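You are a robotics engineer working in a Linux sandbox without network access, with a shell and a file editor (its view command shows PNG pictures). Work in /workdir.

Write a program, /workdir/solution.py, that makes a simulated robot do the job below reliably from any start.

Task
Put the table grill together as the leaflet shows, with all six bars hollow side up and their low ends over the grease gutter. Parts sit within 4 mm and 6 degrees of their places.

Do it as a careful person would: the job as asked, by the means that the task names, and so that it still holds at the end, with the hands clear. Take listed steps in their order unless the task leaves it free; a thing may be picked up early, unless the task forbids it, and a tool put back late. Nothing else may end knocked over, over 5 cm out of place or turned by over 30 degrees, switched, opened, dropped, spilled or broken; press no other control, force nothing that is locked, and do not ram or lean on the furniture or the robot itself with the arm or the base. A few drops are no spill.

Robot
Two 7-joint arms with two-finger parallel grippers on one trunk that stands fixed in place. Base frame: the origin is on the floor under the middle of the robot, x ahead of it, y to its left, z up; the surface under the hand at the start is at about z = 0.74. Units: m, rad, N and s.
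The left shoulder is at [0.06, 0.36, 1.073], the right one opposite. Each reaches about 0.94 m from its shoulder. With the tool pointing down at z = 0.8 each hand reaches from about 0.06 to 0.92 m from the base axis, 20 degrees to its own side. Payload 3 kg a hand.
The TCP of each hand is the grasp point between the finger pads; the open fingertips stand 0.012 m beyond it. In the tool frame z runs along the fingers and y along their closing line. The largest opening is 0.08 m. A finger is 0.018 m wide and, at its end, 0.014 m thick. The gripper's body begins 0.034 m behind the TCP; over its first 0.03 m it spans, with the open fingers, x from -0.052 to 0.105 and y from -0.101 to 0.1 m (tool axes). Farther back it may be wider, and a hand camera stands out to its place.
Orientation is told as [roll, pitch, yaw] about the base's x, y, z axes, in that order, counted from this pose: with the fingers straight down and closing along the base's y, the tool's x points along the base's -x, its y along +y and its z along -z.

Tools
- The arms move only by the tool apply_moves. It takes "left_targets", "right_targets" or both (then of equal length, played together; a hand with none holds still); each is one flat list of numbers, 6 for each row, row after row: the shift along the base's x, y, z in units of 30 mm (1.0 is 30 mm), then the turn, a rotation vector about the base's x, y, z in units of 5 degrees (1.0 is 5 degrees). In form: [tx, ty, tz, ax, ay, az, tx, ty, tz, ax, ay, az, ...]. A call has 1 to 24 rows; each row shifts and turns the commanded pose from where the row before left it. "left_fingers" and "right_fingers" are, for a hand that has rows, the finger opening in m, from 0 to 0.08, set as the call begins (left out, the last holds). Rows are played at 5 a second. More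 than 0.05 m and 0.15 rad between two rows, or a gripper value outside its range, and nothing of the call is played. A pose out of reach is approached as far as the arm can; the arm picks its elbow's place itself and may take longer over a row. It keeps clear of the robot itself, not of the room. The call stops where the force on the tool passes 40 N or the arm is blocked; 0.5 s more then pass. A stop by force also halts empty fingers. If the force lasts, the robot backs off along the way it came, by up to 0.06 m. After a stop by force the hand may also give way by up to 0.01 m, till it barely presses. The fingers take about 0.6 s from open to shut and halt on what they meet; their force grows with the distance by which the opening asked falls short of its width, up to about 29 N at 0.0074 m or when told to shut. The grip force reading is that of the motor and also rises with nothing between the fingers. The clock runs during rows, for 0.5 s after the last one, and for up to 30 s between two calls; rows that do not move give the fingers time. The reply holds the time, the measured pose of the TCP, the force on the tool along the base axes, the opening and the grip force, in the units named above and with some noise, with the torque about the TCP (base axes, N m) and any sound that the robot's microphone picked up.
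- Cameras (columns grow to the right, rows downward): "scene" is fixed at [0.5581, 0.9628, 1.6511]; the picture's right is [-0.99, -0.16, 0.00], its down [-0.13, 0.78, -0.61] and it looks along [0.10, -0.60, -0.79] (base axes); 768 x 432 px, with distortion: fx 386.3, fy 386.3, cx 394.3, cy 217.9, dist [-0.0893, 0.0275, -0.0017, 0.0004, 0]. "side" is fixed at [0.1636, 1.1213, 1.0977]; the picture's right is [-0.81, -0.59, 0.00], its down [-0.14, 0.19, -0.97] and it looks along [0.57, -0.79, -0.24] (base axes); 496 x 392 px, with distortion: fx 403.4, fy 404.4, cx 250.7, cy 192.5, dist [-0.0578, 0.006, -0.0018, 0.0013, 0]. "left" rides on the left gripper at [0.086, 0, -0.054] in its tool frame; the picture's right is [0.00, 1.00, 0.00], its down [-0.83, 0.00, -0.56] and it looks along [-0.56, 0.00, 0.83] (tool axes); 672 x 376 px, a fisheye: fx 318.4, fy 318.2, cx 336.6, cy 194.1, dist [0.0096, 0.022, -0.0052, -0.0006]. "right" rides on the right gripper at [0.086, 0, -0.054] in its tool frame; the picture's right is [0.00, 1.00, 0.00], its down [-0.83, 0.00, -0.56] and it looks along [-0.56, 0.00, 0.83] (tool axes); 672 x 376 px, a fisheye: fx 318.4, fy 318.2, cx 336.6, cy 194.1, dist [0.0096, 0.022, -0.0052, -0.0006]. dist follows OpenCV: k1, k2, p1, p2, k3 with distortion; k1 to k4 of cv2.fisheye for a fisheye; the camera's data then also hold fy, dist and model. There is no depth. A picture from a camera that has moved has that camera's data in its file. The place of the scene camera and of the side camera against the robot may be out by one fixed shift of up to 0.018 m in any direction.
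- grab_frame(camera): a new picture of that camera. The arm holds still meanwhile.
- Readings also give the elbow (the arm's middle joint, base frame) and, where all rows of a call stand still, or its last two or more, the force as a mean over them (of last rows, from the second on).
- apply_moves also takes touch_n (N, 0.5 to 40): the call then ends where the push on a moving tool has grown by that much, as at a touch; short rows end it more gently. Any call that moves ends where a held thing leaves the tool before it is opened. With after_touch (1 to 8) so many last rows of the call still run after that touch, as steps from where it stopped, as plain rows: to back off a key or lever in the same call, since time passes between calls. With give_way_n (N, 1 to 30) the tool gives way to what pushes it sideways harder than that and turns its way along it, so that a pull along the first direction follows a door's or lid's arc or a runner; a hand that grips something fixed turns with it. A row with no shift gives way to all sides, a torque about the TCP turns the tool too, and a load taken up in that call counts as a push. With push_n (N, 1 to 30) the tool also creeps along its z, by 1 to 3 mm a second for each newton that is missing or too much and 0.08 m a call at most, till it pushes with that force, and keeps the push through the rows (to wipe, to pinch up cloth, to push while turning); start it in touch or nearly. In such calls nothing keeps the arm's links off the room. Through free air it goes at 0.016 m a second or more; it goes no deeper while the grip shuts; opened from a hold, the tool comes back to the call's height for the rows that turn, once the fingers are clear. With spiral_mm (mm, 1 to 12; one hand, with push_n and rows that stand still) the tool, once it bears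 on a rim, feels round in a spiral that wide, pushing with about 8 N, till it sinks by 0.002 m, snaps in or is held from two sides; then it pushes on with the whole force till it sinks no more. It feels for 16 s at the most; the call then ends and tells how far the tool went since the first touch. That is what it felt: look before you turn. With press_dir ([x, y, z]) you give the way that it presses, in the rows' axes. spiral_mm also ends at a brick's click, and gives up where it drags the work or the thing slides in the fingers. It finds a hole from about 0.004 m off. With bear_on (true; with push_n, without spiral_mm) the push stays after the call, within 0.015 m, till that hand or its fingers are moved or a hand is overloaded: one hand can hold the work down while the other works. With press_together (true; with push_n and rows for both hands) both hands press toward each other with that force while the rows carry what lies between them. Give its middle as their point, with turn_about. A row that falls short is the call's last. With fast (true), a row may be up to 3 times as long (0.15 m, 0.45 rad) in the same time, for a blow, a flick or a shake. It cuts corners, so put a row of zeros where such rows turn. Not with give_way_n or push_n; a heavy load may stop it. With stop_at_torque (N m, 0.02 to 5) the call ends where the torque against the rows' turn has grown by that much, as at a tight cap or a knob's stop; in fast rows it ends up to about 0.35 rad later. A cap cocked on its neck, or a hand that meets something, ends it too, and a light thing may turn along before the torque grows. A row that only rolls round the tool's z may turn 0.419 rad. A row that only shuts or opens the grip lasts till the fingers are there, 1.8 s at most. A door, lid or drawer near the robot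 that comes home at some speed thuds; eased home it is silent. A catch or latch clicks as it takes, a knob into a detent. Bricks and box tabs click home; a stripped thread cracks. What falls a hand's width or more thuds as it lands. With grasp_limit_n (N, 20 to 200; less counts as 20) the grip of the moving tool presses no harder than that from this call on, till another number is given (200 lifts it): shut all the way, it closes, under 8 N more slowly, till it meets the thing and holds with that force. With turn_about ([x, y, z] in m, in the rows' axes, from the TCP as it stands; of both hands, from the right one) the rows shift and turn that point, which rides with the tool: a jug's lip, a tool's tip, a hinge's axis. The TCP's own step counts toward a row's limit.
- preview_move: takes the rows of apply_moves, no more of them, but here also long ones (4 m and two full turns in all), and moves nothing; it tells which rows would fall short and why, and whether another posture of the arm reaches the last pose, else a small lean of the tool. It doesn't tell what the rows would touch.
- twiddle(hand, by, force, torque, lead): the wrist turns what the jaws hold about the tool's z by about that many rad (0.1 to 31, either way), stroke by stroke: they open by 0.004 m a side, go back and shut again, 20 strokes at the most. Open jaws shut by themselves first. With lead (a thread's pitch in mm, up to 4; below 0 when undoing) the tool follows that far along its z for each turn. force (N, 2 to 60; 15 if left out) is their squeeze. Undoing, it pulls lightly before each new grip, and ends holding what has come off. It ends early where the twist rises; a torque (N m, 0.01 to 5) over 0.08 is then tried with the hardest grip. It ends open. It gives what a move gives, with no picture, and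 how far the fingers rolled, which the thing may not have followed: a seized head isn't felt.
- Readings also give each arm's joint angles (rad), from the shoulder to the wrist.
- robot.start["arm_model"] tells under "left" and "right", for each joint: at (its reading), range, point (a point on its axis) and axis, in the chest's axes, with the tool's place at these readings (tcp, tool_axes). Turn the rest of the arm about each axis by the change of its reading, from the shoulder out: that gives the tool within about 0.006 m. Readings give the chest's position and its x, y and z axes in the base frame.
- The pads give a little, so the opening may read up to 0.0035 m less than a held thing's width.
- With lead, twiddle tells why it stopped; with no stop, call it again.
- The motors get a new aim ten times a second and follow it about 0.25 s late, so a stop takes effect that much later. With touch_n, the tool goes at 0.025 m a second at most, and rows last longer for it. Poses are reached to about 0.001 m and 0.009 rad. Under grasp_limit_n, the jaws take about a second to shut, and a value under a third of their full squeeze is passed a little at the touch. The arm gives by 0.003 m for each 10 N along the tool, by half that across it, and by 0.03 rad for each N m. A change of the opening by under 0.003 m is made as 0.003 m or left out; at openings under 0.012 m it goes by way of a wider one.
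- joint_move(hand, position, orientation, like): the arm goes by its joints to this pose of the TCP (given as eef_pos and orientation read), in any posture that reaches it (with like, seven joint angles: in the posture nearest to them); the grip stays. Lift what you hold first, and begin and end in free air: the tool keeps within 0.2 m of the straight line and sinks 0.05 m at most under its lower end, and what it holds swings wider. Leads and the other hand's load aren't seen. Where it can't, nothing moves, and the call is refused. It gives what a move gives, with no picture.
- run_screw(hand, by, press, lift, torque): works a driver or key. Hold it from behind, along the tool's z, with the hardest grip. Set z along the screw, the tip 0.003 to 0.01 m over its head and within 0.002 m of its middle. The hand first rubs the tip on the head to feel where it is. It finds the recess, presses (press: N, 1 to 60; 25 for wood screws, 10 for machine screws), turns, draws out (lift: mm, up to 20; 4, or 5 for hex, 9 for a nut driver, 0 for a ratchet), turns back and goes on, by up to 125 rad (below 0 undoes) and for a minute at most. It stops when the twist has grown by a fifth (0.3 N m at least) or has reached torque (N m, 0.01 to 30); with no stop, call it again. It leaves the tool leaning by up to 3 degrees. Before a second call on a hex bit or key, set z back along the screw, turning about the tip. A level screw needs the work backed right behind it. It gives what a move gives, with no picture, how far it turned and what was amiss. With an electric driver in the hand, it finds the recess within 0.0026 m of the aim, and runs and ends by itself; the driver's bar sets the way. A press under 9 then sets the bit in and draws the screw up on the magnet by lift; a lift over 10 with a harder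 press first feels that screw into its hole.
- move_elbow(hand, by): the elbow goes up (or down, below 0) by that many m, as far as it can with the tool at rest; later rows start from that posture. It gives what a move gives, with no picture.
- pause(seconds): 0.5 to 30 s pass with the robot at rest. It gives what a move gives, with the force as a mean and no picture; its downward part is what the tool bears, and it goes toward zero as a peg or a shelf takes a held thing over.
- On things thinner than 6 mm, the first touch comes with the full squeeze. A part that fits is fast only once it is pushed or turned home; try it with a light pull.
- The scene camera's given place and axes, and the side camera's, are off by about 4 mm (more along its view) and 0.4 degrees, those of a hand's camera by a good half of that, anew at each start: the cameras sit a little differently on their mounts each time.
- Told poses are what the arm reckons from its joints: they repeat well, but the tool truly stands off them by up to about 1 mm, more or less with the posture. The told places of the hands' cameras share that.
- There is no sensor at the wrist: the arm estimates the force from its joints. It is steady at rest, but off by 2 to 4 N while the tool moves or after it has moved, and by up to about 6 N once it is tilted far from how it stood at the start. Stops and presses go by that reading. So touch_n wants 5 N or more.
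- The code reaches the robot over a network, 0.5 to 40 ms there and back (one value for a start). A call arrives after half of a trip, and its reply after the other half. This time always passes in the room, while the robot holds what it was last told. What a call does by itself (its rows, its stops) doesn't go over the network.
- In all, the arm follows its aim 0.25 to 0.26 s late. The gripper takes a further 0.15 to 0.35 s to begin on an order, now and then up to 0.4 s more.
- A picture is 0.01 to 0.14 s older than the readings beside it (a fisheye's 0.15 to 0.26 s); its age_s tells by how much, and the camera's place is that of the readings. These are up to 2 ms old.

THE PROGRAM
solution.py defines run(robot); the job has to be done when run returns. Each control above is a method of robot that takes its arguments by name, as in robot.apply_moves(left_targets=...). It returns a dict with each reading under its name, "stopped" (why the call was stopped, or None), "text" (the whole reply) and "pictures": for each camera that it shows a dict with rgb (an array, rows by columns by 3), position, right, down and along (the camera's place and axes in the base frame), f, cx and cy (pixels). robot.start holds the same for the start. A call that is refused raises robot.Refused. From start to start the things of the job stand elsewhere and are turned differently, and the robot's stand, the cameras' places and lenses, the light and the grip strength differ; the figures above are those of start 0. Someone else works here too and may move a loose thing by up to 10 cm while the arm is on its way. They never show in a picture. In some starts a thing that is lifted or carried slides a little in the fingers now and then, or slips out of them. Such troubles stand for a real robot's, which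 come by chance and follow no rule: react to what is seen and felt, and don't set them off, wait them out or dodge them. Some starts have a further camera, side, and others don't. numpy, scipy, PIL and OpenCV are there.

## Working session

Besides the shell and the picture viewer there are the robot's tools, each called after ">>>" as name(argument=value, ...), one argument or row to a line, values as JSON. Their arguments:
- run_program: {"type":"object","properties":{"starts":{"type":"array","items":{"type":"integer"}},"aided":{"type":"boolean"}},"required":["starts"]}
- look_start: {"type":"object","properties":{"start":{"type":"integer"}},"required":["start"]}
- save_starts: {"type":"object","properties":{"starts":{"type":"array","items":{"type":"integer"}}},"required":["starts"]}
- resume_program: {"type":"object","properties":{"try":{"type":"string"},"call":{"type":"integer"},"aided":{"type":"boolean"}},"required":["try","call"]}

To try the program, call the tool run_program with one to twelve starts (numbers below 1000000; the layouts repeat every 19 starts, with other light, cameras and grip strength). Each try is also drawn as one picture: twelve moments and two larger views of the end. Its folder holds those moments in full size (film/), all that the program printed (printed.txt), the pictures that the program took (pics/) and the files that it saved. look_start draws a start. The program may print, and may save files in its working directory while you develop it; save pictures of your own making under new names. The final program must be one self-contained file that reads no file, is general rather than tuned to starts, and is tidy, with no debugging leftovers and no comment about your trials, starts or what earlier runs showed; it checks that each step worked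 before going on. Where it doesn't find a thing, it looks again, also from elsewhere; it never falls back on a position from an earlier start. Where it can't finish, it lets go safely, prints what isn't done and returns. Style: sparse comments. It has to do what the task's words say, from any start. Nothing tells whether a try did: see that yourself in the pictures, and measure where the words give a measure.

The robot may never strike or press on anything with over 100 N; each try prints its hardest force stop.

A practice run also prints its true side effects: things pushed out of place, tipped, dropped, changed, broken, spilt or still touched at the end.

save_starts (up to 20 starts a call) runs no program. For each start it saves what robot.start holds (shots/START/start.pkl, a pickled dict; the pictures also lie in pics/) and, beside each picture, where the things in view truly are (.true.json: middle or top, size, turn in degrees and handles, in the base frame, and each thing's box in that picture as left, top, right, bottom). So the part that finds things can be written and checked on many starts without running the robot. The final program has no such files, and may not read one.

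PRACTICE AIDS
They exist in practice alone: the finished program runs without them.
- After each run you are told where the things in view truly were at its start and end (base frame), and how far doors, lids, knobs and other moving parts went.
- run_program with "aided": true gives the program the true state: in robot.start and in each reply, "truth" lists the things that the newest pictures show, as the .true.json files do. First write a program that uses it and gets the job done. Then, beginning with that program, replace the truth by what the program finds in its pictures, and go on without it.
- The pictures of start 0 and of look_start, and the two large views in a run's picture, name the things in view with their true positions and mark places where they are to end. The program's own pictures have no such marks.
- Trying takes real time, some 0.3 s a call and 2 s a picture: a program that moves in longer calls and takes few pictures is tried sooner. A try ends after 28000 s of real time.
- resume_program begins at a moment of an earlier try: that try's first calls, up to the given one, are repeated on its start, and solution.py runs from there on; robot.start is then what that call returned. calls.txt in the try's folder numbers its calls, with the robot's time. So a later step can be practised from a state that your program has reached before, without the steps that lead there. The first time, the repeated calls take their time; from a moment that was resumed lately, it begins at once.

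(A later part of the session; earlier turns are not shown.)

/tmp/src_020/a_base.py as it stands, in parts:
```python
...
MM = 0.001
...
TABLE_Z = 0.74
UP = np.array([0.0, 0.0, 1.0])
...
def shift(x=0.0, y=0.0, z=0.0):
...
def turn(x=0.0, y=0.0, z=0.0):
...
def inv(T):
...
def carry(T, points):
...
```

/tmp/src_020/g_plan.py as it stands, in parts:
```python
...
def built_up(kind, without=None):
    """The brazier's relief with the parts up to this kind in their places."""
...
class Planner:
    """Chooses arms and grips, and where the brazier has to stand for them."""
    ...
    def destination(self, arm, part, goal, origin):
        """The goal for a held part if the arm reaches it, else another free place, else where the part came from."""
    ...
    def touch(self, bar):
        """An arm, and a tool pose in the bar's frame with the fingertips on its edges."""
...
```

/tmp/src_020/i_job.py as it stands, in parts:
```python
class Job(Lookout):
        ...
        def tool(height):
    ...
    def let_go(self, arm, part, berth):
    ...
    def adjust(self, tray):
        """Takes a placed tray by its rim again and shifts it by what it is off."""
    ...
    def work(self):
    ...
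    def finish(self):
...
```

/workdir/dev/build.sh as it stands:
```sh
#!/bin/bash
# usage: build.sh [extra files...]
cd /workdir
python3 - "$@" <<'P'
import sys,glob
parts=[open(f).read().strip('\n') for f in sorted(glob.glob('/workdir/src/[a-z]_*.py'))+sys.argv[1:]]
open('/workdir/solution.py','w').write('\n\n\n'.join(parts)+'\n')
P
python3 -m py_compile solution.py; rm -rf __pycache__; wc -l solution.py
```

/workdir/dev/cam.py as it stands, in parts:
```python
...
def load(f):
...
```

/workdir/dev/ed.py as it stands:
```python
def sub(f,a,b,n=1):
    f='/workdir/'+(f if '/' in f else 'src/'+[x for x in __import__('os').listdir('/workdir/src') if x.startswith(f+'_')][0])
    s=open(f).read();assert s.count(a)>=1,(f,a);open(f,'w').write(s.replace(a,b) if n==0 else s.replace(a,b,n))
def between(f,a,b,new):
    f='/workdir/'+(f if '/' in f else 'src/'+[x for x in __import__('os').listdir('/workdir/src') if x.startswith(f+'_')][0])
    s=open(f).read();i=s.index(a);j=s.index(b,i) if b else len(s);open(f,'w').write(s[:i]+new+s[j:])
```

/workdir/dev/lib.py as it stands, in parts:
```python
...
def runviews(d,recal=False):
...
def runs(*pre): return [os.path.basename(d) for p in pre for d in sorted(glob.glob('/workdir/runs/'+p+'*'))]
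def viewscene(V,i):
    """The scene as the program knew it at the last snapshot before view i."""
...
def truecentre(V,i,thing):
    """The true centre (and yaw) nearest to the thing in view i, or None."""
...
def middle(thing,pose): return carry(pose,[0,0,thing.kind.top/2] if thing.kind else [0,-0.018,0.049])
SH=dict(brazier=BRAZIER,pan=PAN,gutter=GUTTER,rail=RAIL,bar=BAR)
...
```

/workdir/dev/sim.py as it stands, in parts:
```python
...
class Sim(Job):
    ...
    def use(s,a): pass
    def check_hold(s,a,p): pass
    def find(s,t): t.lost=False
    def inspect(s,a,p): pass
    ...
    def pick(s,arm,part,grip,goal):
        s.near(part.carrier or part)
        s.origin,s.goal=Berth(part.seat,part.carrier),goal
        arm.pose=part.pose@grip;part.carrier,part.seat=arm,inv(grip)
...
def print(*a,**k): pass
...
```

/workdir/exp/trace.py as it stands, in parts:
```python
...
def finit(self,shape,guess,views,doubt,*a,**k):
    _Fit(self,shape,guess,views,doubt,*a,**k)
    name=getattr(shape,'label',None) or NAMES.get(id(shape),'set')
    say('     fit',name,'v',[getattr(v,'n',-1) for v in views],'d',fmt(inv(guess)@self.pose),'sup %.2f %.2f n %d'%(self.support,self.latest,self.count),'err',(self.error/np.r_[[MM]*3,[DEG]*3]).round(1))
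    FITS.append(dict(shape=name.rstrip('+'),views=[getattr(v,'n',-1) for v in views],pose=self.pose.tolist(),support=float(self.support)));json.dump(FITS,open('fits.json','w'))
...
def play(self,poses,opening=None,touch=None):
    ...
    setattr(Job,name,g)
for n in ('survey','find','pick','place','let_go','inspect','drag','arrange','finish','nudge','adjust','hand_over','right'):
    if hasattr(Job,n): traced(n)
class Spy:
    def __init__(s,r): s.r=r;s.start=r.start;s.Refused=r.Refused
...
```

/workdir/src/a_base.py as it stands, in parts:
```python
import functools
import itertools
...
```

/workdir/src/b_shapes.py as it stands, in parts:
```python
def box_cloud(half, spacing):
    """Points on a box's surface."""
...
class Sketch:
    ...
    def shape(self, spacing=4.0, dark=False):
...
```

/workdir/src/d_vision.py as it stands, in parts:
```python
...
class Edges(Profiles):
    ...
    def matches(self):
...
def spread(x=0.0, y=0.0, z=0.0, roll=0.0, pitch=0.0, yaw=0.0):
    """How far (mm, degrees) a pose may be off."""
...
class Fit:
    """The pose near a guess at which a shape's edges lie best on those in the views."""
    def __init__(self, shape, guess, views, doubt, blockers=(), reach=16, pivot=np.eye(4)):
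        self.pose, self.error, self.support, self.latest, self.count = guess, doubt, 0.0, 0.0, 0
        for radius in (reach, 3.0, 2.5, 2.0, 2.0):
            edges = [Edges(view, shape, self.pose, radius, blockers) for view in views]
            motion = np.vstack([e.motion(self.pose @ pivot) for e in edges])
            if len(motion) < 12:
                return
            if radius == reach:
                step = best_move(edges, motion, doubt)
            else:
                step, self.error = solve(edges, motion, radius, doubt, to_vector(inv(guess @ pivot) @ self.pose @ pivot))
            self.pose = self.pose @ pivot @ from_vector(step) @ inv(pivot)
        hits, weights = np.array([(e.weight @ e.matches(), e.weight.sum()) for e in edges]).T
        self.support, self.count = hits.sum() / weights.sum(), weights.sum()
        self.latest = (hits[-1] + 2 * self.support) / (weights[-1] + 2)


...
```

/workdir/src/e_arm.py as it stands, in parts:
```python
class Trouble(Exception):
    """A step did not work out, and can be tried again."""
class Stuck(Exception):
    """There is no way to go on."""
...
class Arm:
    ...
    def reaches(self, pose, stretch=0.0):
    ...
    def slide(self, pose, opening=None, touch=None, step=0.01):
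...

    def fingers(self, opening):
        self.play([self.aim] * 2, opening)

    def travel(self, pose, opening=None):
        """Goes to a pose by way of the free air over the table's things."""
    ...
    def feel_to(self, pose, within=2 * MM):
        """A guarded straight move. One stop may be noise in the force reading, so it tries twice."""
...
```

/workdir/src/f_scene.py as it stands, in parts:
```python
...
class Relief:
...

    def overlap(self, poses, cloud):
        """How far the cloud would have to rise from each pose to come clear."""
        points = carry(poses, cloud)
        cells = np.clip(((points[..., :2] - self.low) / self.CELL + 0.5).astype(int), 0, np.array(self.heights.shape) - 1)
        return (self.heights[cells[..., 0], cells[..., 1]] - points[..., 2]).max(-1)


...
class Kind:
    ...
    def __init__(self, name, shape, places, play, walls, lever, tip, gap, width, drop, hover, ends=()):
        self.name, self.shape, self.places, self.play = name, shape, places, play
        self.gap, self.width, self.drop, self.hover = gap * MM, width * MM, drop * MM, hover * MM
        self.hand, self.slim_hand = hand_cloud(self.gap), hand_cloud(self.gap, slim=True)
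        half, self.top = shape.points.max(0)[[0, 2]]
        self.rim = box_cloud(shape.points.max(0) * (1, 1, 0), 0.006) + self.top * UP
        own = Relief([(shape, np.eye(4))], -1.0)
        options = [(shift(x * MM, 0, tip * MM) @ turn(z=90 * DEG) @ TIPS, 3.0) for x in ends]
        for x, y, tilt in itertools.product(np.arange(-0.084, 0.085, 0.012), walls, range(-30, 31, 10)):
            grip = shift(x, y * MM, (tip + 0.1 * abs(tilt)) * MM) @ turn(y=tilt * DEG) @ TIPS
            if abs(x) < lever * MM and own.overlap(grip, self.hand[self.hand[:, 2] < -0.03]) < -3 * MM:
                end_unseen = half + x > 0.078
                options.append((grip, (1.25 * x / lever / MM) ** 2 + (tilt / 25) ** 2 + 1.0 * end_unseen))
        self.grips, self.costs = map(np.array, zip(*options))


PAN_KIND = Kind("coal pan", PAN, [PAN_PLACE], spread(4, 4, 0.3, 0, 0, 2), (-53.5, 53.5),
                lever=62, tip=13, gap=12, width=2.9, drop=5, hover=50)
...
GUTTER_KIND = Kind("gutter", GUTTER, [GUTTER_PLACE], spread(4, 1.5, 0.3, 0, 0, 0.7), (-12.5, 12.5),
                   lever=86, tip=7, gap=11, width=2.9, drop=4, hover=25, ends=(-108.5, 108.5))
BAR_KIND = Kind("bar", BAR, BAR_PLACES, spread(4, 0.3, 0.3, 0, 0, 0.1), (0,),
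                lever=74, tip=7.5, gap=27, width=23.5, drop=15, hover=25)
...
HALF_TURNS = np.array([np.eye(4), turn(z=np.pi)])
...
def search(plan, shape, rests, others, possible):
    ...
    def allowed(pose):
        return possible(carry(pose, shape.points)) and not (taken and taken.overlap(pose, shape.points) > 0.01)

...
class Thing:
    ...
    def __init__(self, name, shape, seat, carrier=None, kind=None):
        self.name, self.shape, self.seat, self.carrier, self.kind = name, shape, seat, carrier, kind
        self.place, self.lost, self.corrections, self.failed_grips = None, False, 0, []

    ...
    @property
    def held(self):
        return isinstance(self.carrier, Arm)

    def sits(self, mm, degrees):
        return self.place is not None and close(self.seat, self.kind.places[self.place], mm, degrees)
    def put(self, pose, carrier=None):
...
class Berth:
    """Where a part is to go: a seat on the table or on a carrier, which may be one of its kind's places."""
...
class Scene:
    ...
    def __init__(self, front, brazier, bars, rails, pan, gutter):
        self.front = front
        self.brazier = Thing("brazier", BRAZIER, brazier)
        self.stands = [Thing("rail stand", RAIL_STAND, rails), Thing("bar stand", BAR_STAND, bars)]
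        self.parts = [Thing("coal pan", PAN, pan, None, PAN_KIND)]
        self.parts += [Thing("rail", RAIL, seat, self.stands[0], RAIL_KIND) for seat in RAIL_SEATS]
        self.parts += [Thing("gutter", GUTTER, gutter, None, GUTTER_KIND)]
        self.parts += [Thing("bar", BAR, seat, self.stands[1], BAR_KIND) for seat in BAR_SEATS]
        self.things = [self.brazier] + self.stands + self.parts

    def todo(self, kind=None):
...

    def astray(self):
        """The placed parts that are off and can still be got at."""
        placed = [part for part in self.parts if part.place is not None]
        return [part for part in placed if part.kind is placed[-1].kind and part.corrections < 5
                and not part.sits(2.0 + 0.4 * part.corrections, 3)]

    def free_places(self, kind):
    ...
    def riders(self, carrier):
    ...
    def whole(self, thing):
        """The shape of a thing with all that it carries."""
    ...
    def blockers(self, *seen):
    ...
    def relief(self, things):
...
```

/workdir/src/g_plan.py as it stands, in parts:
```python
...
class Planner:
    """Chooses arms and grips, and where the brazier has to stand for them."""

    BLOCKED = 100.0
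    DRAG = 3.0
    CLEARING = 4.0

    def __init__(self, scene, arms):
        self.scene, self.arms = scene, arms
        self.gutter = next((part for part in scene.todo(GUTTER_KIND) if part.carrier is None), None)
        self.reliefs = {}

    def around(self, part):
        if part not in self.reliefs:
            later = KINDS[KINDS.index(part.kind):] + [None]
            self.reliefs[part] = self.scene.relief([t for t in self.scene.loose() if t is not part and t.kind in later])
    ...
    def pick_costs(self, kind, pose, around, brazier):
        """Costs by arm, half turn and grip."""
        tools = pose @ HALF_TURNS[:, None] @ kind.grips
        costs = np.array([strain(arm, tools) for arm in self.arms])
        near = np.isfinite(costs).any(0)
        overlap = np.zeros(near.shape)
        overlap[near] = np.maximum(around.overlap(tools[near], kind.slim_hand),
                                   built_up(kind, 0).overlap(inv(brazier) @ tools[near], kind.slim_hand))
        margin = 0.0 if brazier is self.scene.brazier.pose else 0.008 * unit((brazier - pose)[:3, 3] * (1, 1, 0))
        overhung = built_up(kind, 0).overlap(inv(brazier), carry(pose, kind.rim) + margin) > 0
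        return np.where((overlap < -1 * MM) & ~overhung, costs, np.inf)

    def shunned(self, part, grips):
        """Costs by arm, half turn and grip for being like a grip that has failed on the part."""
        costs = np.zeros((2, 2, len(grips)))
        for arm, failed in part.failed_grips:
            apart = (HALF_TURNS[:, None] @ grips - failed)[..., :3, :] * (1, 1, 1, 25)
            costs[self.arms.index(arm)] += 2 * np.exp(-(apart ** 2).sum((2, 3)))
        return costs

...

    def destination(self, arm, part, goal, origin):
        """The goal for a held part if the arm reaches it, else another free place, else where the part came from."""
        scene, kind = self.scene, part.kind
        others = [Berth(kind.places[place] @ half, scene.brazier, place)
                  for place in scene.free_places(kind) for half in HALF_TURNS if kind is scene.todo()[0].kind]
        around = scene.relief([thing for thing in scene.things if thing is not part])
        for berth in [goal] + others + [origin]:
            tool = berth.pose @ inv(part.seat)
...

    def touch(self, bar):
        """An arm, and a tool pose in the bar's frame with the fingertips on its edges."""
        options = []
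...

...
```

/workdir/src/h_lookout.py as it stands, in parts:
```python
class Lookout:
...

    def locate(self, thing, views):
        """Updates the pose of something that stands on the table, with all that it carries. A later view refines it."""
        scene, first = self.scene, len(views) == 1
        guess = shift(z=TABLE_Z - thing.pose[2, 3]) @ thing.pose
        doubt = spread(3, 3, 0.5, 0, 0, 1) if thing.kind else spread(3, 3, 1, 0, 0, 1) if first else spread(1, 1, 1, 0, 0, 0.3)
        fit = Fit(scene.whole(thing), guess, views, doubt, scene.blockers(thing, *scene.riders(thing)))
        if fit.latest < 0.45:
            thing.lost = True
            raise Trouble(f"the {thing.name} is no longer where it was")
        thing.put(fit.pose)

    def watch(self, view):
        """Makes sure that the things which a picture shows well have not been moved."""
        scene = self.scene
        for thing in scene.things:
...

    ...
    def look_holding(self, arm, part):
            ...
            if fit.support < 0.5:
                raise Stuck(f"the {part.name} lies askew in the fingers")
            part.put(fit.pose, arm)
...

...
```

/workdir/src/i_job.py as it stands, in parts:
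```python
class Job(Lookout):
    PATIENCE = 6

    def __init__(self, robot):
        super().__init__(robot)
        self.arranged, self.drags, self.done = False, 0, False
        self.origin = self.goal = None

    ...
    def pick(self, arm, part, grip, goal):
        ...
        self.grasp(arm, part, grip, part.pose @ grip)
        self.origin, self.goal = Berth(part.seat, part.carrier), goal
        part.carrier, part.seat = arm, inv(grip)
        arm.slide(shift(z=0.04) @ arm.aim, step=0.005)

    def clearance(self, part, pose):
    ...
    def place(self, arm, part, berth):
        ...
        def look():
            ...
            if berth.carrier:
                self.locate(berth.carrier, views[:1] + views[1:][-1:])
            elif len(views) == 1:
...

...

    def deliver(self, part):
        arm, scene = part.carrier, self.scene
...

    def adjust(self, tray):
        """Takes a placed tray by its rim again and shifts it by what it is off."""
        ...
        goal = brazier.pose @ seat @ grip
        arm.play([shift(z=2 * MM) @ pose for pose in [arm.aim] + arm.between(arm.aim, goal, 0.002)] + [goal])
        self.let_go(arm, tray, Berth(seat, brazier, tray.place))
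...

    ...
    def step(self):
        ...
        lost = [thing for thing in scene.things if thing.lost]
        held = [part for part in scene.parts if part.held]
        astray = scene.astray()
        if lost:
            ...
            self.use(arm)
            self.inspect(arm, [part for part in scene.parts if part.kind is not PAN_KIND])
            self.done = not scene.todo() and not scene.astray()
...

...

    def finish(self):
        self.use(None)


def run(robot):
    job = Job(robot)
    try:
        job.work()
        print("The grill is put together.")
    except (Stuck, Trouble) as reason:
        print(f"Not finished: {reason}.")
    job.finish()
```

View /workdir/dev/m1.png

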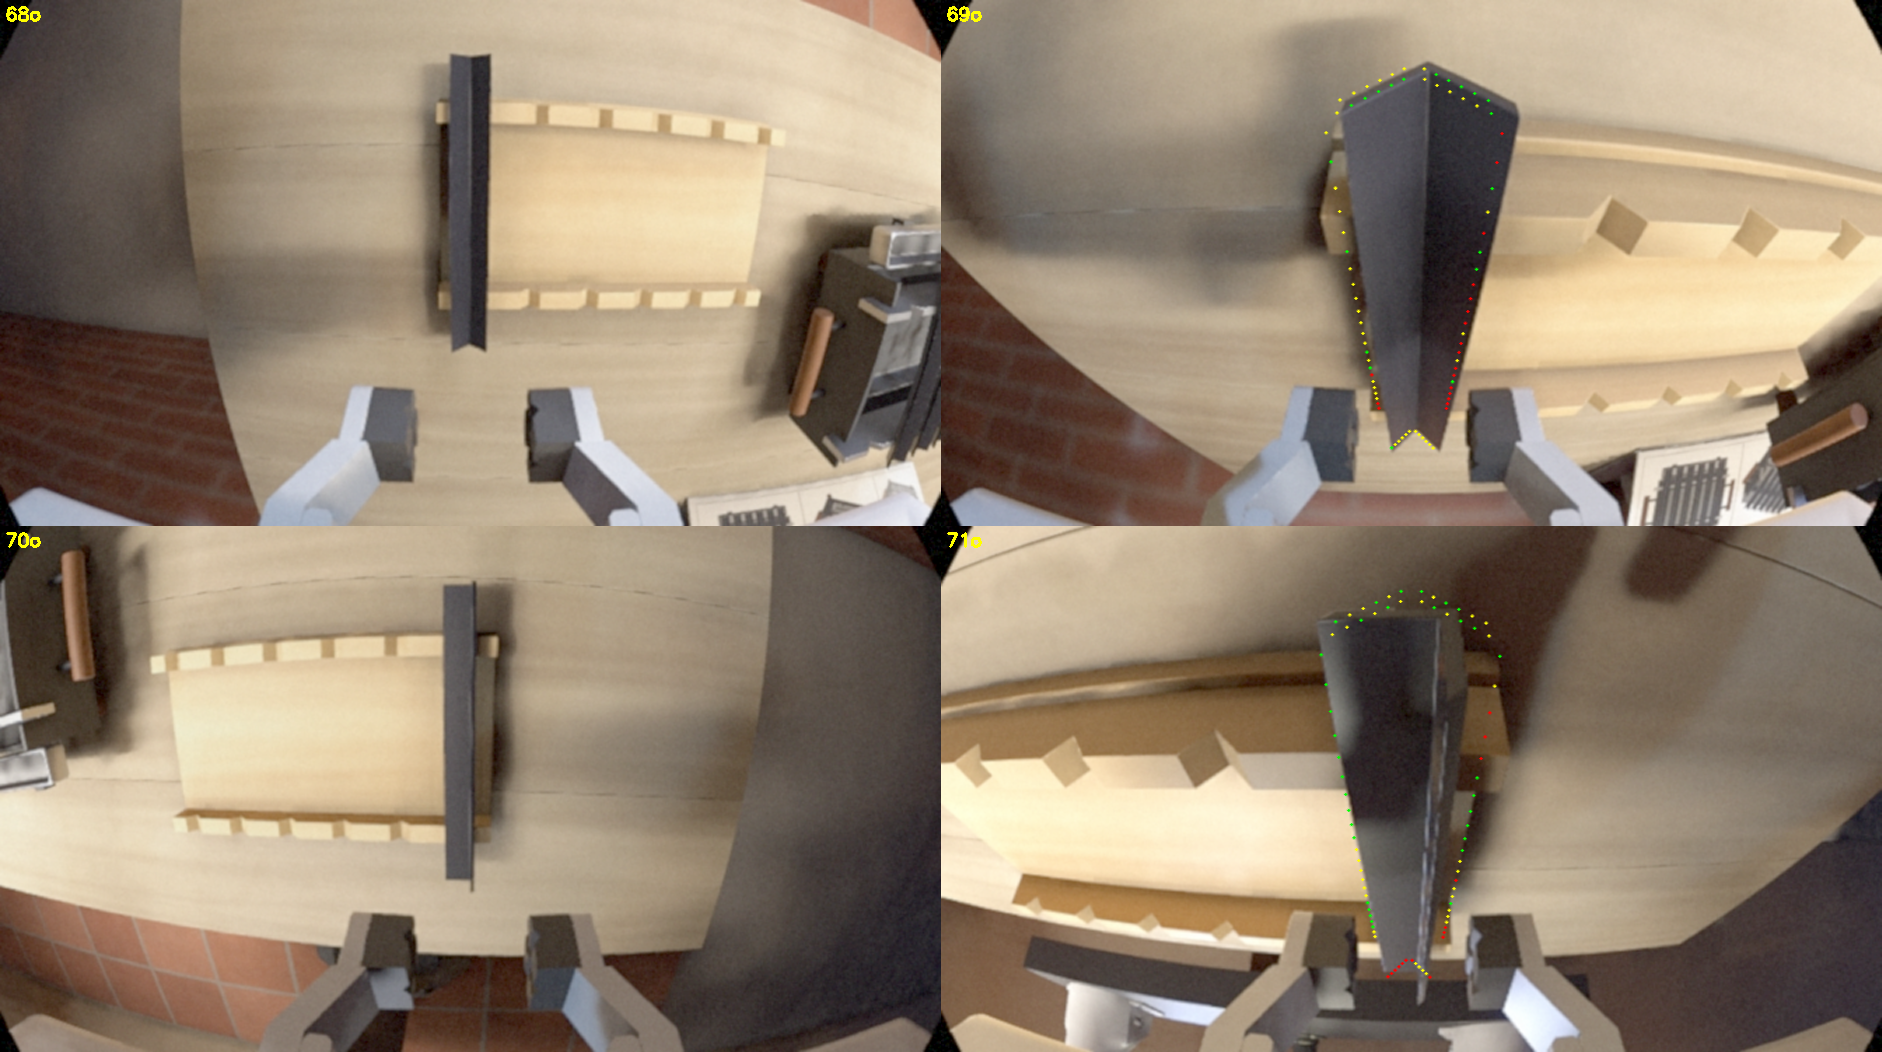

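```bash
cd /workdir/dev && cat t24.py | head -40; cat > t27.py <<'P'
from lib import *
# joint vs latest-only fits for picks and places, against truth
R={}
for d in runs(*sys.argv[1:]):
    V=runviews(d)
    for f in V.fits:
        if len(f['views'])!=2 or f['shape'] not in('brazier','bar stand','rail stand','pan','gutter'): continue
        i,j=f['views'];S=viewscene(V,j)
        if S is None: continue
        th={'brazier':S.brazier,'bar stand':S.stands[1],'rail stand':S.stands[0],'pan':S.parts[0],'gutter':S.parts[3]}[f['shape']]
        if th.carrier is not None: continue
        prev=[g for g in V.fits if g['shape']==f['shape'] and g['views']==[i]]
        if not prev: continue
        held=[p for p in S.parts if p.held]
        v=V[j]
        if held:
            hf=[g for g in V.fits if g['views']==[j] and g['shape'] in SH and g['shape']!='brazier']
            v.load=[(held[0].shape,np.array(hf[0]['pose']))] if hf else []
        near=np.linalg.norm(v.eye-np.array(f['pose'])[:3,3])
        if near>0.24: continue
        g=np.array(prev[-1]['pose']);g=shift(z=TABLE_Z-g[2,3])@g
        fit=Fit(S.whole(th),g,[v],spread(2,2,0.7,0,0,0.5),S.blockers(th,*S.riders(th)))
        out=[]
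        ref=th
        if 'stand' in f['shape']: ref=min(S.riders(th),key=lambda p:np.linalg.norm((p.pose-v.tool)[:2,3]))
        for P in (np.array(f['pose']),fit.pose):
            th.put(P);t=truecentre(V,j,ref)
            if t is None: break
            e=(middle(ref,ref.pose)-t[0])/MM;ax=turn(z=np.arctan2(v.tool[1,1],v.tool[0,1])-np.pi/2)[:3,:3]
            out.append(e@ax)
        else:
            key=f['shape']+(':'+held[0].name if held else '')
            R.setdefault(key,[]).append(np.r_[out[0],out[1],f['support'],fit.support,int(d[-3:]),j])
for k,r in R.items():
    r=np.array(r);print('%-18s'%k,len(r),'joint rms',np.sqrt((r[:,:3]**2).mean(0)).round(1),'max',np.abs(r[:,:3]).max(0).round(1),'| last rms',np.sqrt((r[:,3:6]**2).mean(0)).round(1),'max',np.abs(r[:,3:6]).max(0).round(1),'sup',r[:,6].mean().round(2),r[:,7].mean().round(2),r[:,7].min().round(2))
pickle.dump(R,open('/tmp/t27.pkl','wb'))
P
OMP_NUM_THREADS=1 timeout 570 python3 t27.py 022 023
```

```text
from lib import *
# single-view brazier fits against the truth, by arm
allr=[]
for r in runs(*sys.argv[1:]):
    V=runviews(r,True);E={'left':[],'right':[]}
    for i in range(6,len(V.log),2):
        S=viewscene(V,i)
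        if S is None: continue
        b=S.brazier;t=truecentre(V,i,b)
        if not t or np.linalg.norm(t[0]-middle(b,b.pose))>0.008: continue
        v=V[i];v.load=[(p.shape,p.pose) for p in S.parts if p.held]
        if v.sees(carry(b.pose,BRAZIER.points)).mean()<0.5: continue
        f=Fit(S.whole(b),shift(z=TABLE_Z-b.pose[2,3])@b.pose,[v],spread(3,3,1,0,0,1),S.blockers(b,*S.riders(b)))
        e=(middle(b,f.pose)-t[0])/MM;E[V.log[i]['arm']].append(np.r_[e,f.support])
    for a,e in E.items():
        if len(e)>2: e=np.array(e);print(r,a[0],len(e),'mean',e.mean(0).round(2),'sd',e.std(0).round(2),'max',np.abs(e-e.mean(0)).max(0).round(1)[:3])
pan                13 joint rms [0.7 0.5 0.5] max [1.5 0.9 1.3] | last rms [0.7 0.6 0.7] max [2.3 1.  1.4] sup 0.87 0.93 0.86
brazier:coal pan   24 joint rms [0.9 0.7 0.3] max [1.9 1.4 0.7] | last rms [0.6 0.6 0.3] max [1.2 1.1 0.6] sup 0.93 0.97 0.91
rail stand         24 joint rms [0.8 0.7 0.6] max [1.9 1.5 1.3] | last rms [0.7 0.6 0.4] max [1.4 1.2 0.9] sup 0.9 0.93 0.84
brazier:rail       39 joint rms [0.6 0.8 0.4] max [1.4 1.7 1.1] | last rms [0.6 0.7 0.5] max [1.7 1.3 1.1] sup 0.89 0.9 0.8
gutter             12 joint rms [0.8 0.9 0.5] max [1.8 1.5 0.9] | last rms [0.9 0.8 0.5] max [1.9 1.6 0.8] sup 0.9 0.91 0.79
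brazier:gutter     26 joint rms [0.7 0.5 0.6] max [1.6 1.  1.2] | last rms [0.9 0.6 0.6] max [1.6 1.5 1.1] sup 0.91 0.94 0.79
bar stand          56 joint rms [1.2 0.7 1. ] max [4.9 2.  5.1] | last rms [1.3 0.5 1. ] max [6.7 1.7 5. ] sup 0.95 0.96 0.66
brazier:bar        94 joint rms [0.7 0.7 0.7] max [1.5 1.9 1.7] | last rms [0.7 0.7 0.8] max [1.5 1.5 1.7] sup 0.9 0.92 0.82
brazier            9 joint rms [0.4 1.  0.6] max [0.6 1.5 1. ] | last rms [0.6 0.7 0.7] max [1.  1.  1.1] sup 0.89 0.93 0.83
```

```bash
cd /workdir && python3 - <<'P'
import json,glob,collections,numpy as np
R=collections.defaultdict(list)
for d in sorted(glob.glob('runs/02[23]*')):
    for f in json.load(open(d+'/fits.json')):
        if len(f['views'])==1: R[f['shape']].append((round(f['support'],2),d[-3:],f['views'][0]))
for k,v in R.items():
    v.sort();print(k,len(v),'median',v[len(v)//2][0],' '.join('%.2f(%s:%d)'%x for x in v[:12]))
P
grep -h '^!!' runs/02[023]*/trace.txt | sort | uniq -c; grep -l 'no longer' runs/02[023]*/trace.txt
```

```text
pan 100 median 0.95 0.00(107:13) 0.00(107:13) 0.78(107:9) 0.79(115:16) 0.80(108:9) 0.82(117:6) 0.86(106:6) 0.87(113:14) 0.88(110:17) 0.88(110:17) 0.89(110:13) 0.89(110:16)
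brazier 225 median 0.92 0.41(115:13) 0.77(113:8) 0.80(117:20) 0.80(117:51) 0.81(115:8) 0.81(117:44) 0.82(111:14) 0.83(106:20) 0.83(110:6) 0.83(115:45) 0.84(111:38) 0.85(111:20)
rail stand 28 median 0.93 0.85(113:8) 0.85(117:12) 0.89(112:26) 0.89(115:11) 0.89(117:18) 0.90(108:15) 0.91(107:15) 0.91(114:16) 0.91(114:22) 0.92(109:12) 0.92(110:6) 0.92(112:20)
rail 176 median 0.99 0.00(117:67) 0.35(109:20) 0.39(109:20) 0.55(112:74) 0.56(112:74) 0.58(116:69) 0.61(111:70) 0.61(116:69) 0.63(110:82) 0.63(114:81) 0.65(106:68) 0.65(113:74)
gutter 124 median 0.94 0.74(115:9) 0.74(115:9) 0.76(115:10) 0.76(115:10) 0.77(112:74) 0.78(110:41) 0.79(113:35) 0.80(115:11) 0.81(111:6) 0.82(110:35) 0.82(110:41) 0.82(111:70)
bar stand 58 median 0.98 0.61(114:70) 0.79(108:6) 0.86(115:11) 0.88(114:72) 0.92(114:34) 0.92(115:46) 0.93(115:58) 0.94(115:40) 0.94(115:65) 0.95(115:52) 0.95(116:33) 0.95(117:42)
bar 569 median 0.94 0.60(114:74) 0.61(114:75) 0.66(114:74) 0.69(114:76) 0.70(114:75) 0.74(114:76) 0.75(110:48) 0.76(110:49) 0.78(114:64) 0.79(117:66) 0.80(112:73) 0.81(106:33)
      1 !! Stuck the gutter could not be found
      1 !! Stuck the rail lies askew in the fingers
      2 !! Trouble the brazier is no longer where it was
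      2 !! Trouble the fingers did not get hold of the bar
      1 !! Trouble the gutter has left the fingers
      1 !! Trouble the gutter is no longer where it was
      4 !! Trouble the left arm was stopped on its way
runs/020_start101/trace.txt
runs/020_start104/trace.txt
runs/023_start115/trace.txt
```

```bash
cd /workdir && cat > /tmp/e.py <<'P'
import sys;sys.path.insert(0,'/workdir/dev')
from ed import *
sub('d','self.pose, self.error, self.support, self.latest, self.count = guess, doubt, 0.0, 0.0, 0','self.pose, self.error, self.support, self.count = guess, doubt, 0.0, 0')
sub('d','''        hits, weights = np.array([(e.weight @ e.matches(), e.weight.sum()) for e in edges]).T
        self.support, self.count = hits.sum() / weights.sum(), weights.sum()
        self.latest = (hits[-1] + 2 * self.support) / (weights[-1] + 2)
''','''        self.count = sum(e.weight.sum() for e in edges)
        self.support = sum(e.weight @ e.matches() for e in edges) / self.count
''')
between('h','    def locate(','    def watch(','''    def locate(self, thing, views):
        """Updates the pose of something that stands on the table from the last view, and lines up the others."""
        scene, before = self.scene, thing.pose
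        doubt = spread(3, 3, 0.7, 0, 0, 1) if len(views) == 1 else spread(2, 2, 0.7, 0, 0, 0.5)
        fit = Fit(scene.whole(thing), shift(z=TABLE_Z - before[2, 3]) @ before, views[-1:], doubt,
                  scene.blockers(thing, *scene.riders(thing)))
        if fit.support < 0.58:
            thing.lost = True
            raise Trouble(f"the {thing.name} is no longer where it was")
        thing.put(fit.pose)
        for view in views[:-1]:
            view.tool = fit.pose @ inv(before) @ view.tool

''')
sub('i','self.locate(berth.carrier, views[:1] + views[1:][-1:])','self.locate(berth.carrier, views)')
sub('i','''if part.kind is not PAN_KIND])''','''if part.kind in (GUTTER_KIND, BAR_KIND)])''')
sub('exp/trace.py',"'sup %.2f %.2f n %d'%(self.support,self.latest,self.count)","'sup %.2f n %d'%(self.support,self.count)")
P
python3 /tmp/e.py; grep -n latest src/*.py dev/*.py | head
```

```text
dev/t17.py:27:        o.append('%s %.2f'%(((inv(ref)@B)[:3,3]/MM).round(1),f.latest))
dev/t27.py:2:# joint vs latest-only fits for picks and places, against truth
```

```bash
cd /workdir && cat > /tmp/e.py <<'P'
import sys;sys.path.insert(0,'/workdir/dev')
from ed import *
between('f','    def overlap(self','\n\nTIPS','''    def depths(self, poses, cloud):
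        points = carry(poses, cloud)
        cells = np.clip(((points[..., :2] - self.low) / self.CELL + 0.5).astype(int), 0, np.array(self.heights.shape) - 1)
        return self.heights[cells[..., 0], cells[..., 1]] - points[..., 2]

    def overlap(self, poses, cloud):
        """How far the cloud would have to rise from each pose to come clear."""
        return self.depths(poses, cloud).max(-1)
''')
sub('f','not (taken and taken.overlap(pose, shape.points) > 0.01)','not (taken and np.mean(taken.depths(pose, shape.points) > 0.01) > 0.15)')
between('g','        margin = 0.0 if brazier','    def shunned','''        overhung = built_up(kind, 0).overlap(inv(brazier) @ pose, kind.rim) > 0
        return np.where(overlap < -1 * MM, costs + self.OVERHUNG * overhung, np.inf)

    def way_out(self, part):
        """The shortest level shift that takes a part out from under whatever overhangs it."""
        around = self.scene.relief([thing for thing in self.scene.things if thing is not part])
        shifts = np.array([shift(far * np.cos(way), far * np.sin(way))
                           for far in np.arange(0, 0.08, 0.01) for way in np.arange(16) * np.pi / 8])
        return shifts[np.argmax(around.overlap(shifts @ part.pose, part.kind.rim) < 0.01)]

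''')
sub('g','    CLEARING = 4.0\n','    CLEARING = 4.0\n    OVERHUNG = 6.0\n')
sub('f','self.rim = box_cloud(shape.points.max(0) * (1, 1, 0), 0.006) + self.top * UP','self.rim = box_cloud((shape.points.max(0) + 3 * MM) * (1, 1, 0), 0.006) + self.top * UP')
sub('i','''        self.origin, self.goal = Berth(part.seat, part.carrier), goal
        part.carrier, part.seat = arm, inv(grip)
        arm.slide(shift(z=0.04) @ arm.aim, step=0.005)
''','''        out = Planner(self.scene, self.arms).way_out(part) @ arm.aim
        self.origin, self.goal, self.grip = Berth(part.seat, part.carrier), goal, grip
        part.carrier, part.seat = arm, inv(grip)
        arm.follow([shift(z=3 * MM) @ arm.aim, shift(z=3 * MM) @ out, shift(z=0.04) @ out], 0.005)
''')
sub('e','''    def fingers(self''','''    def follow(self, corners, step):
        return self.play(sum((self.between(a, b, step) for a, b in zip([self.aim] + corners, corners)), []))

    def fingers(self''')
sub('i','''        arm.play([shift(z=2 * MM) @ pose for pose in [arm.aim] + arm.between(arm.aim, goal, 0.002)] + [goal])''','''        arm.follow([shift(z=2 * MM) @ arm.aim, shift(z=2 * MM) @ goal, goal], 0.002)''')
sub('i','self.origin = self.goal = None','self.origin = self.goal = self.grip = None')
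sub('h','raise Stuck(f"the {part.name} lies askew in the fingers")','''part.askew = True
                raise Trouble(f"the {part.name} lies askew in the fingers")''')
sub('f','self.place, self.lost, self.corrections, self.failed_grips = None, False, 0, []','self.place, self.lost, self.askew, self.corrections, self.failed_grips = None, False, False, 0, []')
between('i','    def deliver(','    def adjust(','''    def put_back(self, part):
        """Lowers a part to where it came from, which also levels it in the fingers."""
        arm, tool = part.carrier, self.origin.pose @ self.grip
        arm.travel(shift(z=0.02) @ arm.aim)
        arm.travel(shift(z=0.16) @ tool)
        arm.feel_to(tool)
        self.let_go(arm, part, self.origin)
        part.lost, part.askew = True, False

    def deliver(self, part):
        arm, scene = part.carrier, self.scene
        self.check_hold(arm, part)
        self.use(arm)
        berth = Planner(scene, self.arms).destination(arm, part, self.goal)
        if berth is None:
            part.failed_grips.append((arm, self.grip))
            return self.put_back(part)
        self.place(arm, part, berth)
        if part.place is not None:
            self.inspect(arm, [other for other in scene.riders(scene.brazier)
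                               if other.kind is part.kind and other.place is not None])

''')
between('g','    def destination(','    def touch(','''    def destination(self, arm, part, goal):
        """The goal for a held part if the arm reaches it, else another free place, if there is one."""
        scene, kind = self.scene, part.kind
        others = [Berth(kind.places[place] @ half, scene.brazier, place)
                  for place in scene.free_places(kind) for half in HALF_TURNS if kind is scene.todo()[0].kind]
        around = scene.relief([thing for thing in scene.things if thing is not part])
        for berth in [] if part.askew else [goal] + others:
            tool = berth.pose @ inv(part.seat)
            if arm.reaches(tool, 5 * MM) and around.overlap(tool, kind.slim_hand) < kind.drop + 3 * MM:
                return berth
        return None

''')
sub('i','PATIENCE = 6','PATIENCE = 15')
sub('exp/trace.py',"'hand_over','right'","'hand_over','put_back'")
sub('dev/sim.py',"    def check_hold(","    def put_back(s,p): s.out.append('BACK');p.seat,p.carrier=s.origin.seat,s.origin.carrier\n    def check_hold(")
sub('dev/sim.py',"s.origin,s.goal=Berth(part.seat,part.carrier),goal","s.origin,s.goal,s.grip=Berth(part.seat,part.carrier),goal,grip")
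P
python3 /tmp/e.py; cd dev; OMP_NUM_THREADS=1 V=1 timeout 550 python3 sim.py none 0 2>&1 | sed 's/ b[0-9].*) / /' | cut -c1-220
```

```text
0 ok c0L(-24,10) r1L(-0,0) r0L(-0,-10) g0L(-36,-0) 3s
1 ok g-R(-108,-0) dragL(-8,-8) c0L(-24,10) r1L(-0,0) r0L(-0,0) g0L(-36,-0) 11s
2 ok dragL(-4,4) c0L(-24,10) r0L(-0,0) r1L(12,0) g0R(-36,0) 5s
3 ok g-R(-36,-0) dragL(-12,-0) c0L(-24,10) r0L(-0,0) r1L(-0,0) g0R(-36,-0) 8s
4 ok c0L(-24,10) r1L(-0,0) r0L(-0,20) g0L(-36,-10) 3s
5 ok g-R(-36,0) dragL(-18,4) c0L(-24,10) r0L(-0,0) r1L(-0,0) g0R(-36,0) 8s
6 ok g-L(-36,10) dragL(-8,-2) c0L(-24,10) r0L(-0,0) r1L(-0,0) g0L(-36,0) 10s
7 ok g-L(-36,0) dragL(-18,2) c0L(-24,10) r0L(-0,-10) r1L(-36,20) g0L(-36,0) 8s
8 ok dragL(-12,-2) c0L(-24,10) r0L(-0,0) r1L(-0,0) g0L(108,-0) 9s
9 ok g-L(-36,0) dragL(-12,-0) c0L(-24,10) r0L(-0,0) r1L(-0,0) g0L(-36,0) 9s
10 ok g-L(-108,0) dragL(-10,-0) c0L(-24,10) r1L(-0,0) r0L(-0,0) g0L(-36,0) 10s
11 ok c0L(-24,10) r1L(-0,0) r0L(-36,-20) g0R(-36,-0) 4s
12 ok dragL(-18,-4) c0L(24,10) r1L(-0,0) r0L(-0,0) g0R(-36,-0) 4s
13 ok dragL(-8,-2) c0L(-24,10) r1L(-0,0) r0L(-12,-10) g0L(-36,0) 5s
14 ok c0L(-24,10) r1L(-0,0) r0L(-24,-10) g0R(-36,-0) 2s
15 ok c0L(-24,10) r1L(-0,0) r0L(-0,0) g0L(-36,-0) 5s
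16 ok g-L(-36,-0) dragL(-20,2) c0L(-24,10) r0L(-0,0) r1L(-0,0) g0R(-36,0) 8s
17 ok g-R(-36,-10) dragR(-10,-0) c0L(-24,10) r0L(-0,0) r1L(-0,0) g0L(-36,-0) 9s
18 ok g-L(-36,-0) dragL(-14,-4) c0L(-24,10) r1L(-0,0) r0L(-0,0) g0L(-36,-0) 9s
```

```bash
cd /workdir && cat > /tmp/e.py <<'P'
import sys;sys.path.insert(0,'/workdir/dev')
from ed import *
between('i','    def finish(',None,'''    def finish(self):
        """Sets down what is still held and takes the hands away."""
        for _ in range(3):
            with contextlib.suppress(Trouble, self.robot.Refused):
                for part in self.scene.held() if self.scene else []:
                    self.check_hold(part.carrier, part)
                    self.put_back(part)
                return self.use(None)

    def undone(self):
        if self.scene is None:
            return ["no part is in place"]
        return [f"a {part.name} is {'not in' if part.place is None else 'off'} its place"
                for part in self.scene.parts if not part.sits(4, 6)]


def run(robot):
    job = Job(robot)
    try:
        job.work()
    except (Stuck, Trouble, robot.Refused) as reason:
        print(f"Stopping: {reason}.")
    job.finish()
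    print(f"Not done: {', '.join(job.undone())}." if job.undone() else "The grill is put together.")
''')
sub('i','        super().__init__(robot)\n','        super().__init__(robot)\n        self.robot = robot\n')
sub('i','''        held = [part for part in scene.parts if part.held]
        astray = scene.astray()''','''        held, astray = scene.held(), scene.astray()''')
sub('f','    def astray(self):','''    def held(self):
        return [part for part in self.parts if part.held]

    def astray(self):''')
sub('a','import functools','import contextlib\nimport functools')
P
python3 /tmp/e.py; dev/build.sh exp/common.py exp/trace.py
```

```text
1540 solution.py
```

>>> run_program(
  starts=[126,127],
  aided=true,
)

```text
start 126: the program ran to its end; ended at 562 s after 287 calls; force stops 0; side effects: none; picture: runs/027_start126/film.png
truly, at the start (base frame, m): table brazier middle [0.803, 0.229, 0.789], turned -93.0 degrees; coal pan middle [0.846, 0.674, 0.754], turned 50.0 degrees; grease gutter middle [0.574, -0.094, 0.75], turned -85.0 degrees; notched rail middle [0.674, 0.48, 0.771], turned 2.0 degrees; notched rail middle [0.675, 0.43, 0.771], turned 2.0 degrees; grill bar middle [0.721, 0.017, 0.769], turned -86.0 degrees; grill bar middle [0.723, -0.023, 0.769], turned -86.0 degrees; grill bar middle [0.726, -0.062, 0.769], turned -86.0 degrees; grill bar middle [0.729, -0.102, 0.769], turned -86.0 degrees; grill bar middle [0.731, -0.142, 0.769], turned -86.0 degrees; grill bar middle [0.734, -0.182, 0.769], turned -86.0 degrees; slotted block middle [0.674, 0.455, 0.752], turned -88.0 degrees; notched block middle [0.727, -0.082, 0.754], turned -86.0 degrees
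truly, at the end (base frame, m): table brazier middle [0.604, 0.192, 0.789], turned -93.0 degrees; coal pan middle [0.622, 0.19, 0.778], turned 87.0 degrees; grease gutter middle [0.523, 0.196, 0.808], turned -93.0 degrees; notched rail middle [0.682, 0.188, 0.831], turned -93.0 degrees; notched rail middle [0.561, 0.194, 0.823], turned -93.0 degrees; grill bar middle [0.613, 0.281, 0.846], turned 87.0 degrees; grill bar middle [0.608, 0.174, 0.846], turned -93.0 degrees; grill bar middle [0.611, 0.245, 0.846], turned -93.0 degrees; grill bar middle [0.606, 0.138, 0.846], turned -93.0 degrees; grill bar middle [0.609, 0.209, 0.846], turned -93.0 degrees; grill bar middle [0.604, 0.102, 0.846], turned -93.0 degrees; slotted block middle [0.674, 0.455, 0.752], turned -89.0 degrees
The grill is put together.
real 511 cpu 39

start 127: the program ran to its end; ended at 467 s after 250 calls; force stops 0; side effects: none; picture: runs/027_start127/film.png
truly, at the start (base frame, m): table brazier middle [0.818, 0.103, 0.789], turned -87.0 degrees; coal pan middle [0.717, 0.582, 0.754], turned 70.0 degrees; grease gutter middle [0.569, 0.17, 0.75], turned -92.0 degrees; notched rail middle [0.781, 0.374, 0.771], turned 9.0 degrees; notched rail middle [0.789, 0.325, 0.771], turned 9.0 degrees; grill bar middle [0.62, -0.106, 0.769], turned -78.0 degrees; grill bar middle [0.628, -0.145, 0.769], turned -78.0 degrees; grill bar middle [0.636, -0.185, 0.769], turned -78.0 degrees; grill bar middle [0.644, -0.224, 0.769], turned -78.0 degrees; grill bar middle [0.652, -0.263, 0.769], turned -78.0 degrees; grill bar middle [0.66, -0.302, 0.769], turned -78.0 degrees; notched block middle [0.64, -0.204, 0.754], turned -78.0 degrees; slotted block middle [0.785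, 0.349, 0.752], turned -81.0 degrees
truly, at the end (base frame, m): table brazier middle [0.741, 0.085, 0.789], turned -87.0 degrees; coal pan middle [0.758, 0.086, 0.778], turned 93.0 degrees; grease gutter middle [0.66, 0.08, 0.808], turned -87.0 degrees; notched rail middle [0.819, 0.089, 0.831], turned -87.0 degrees; notched rail middle [0.699, 0.083, 0.823], turned -87.0 degrees; grill bar middle [0.744, 0.139, 0.846], turned -87.0 degrees; grill bar middle [0.742, 0.175, 0.846], turned -87.0 degrees; grill bar middle [0.752, -0.005, 0.846], turned -87.0 degrees; grill bar middle [0.75, 0.031, 0.846], turned -87.0 degrees; grill bar middle [0.748, 0.067, 0.846], turned -87.0 degrees; grill bar middle [0.744, 0.103, 0.846], turned -87.0 degrees
The grill is put together.
real 451 cpu 38
```

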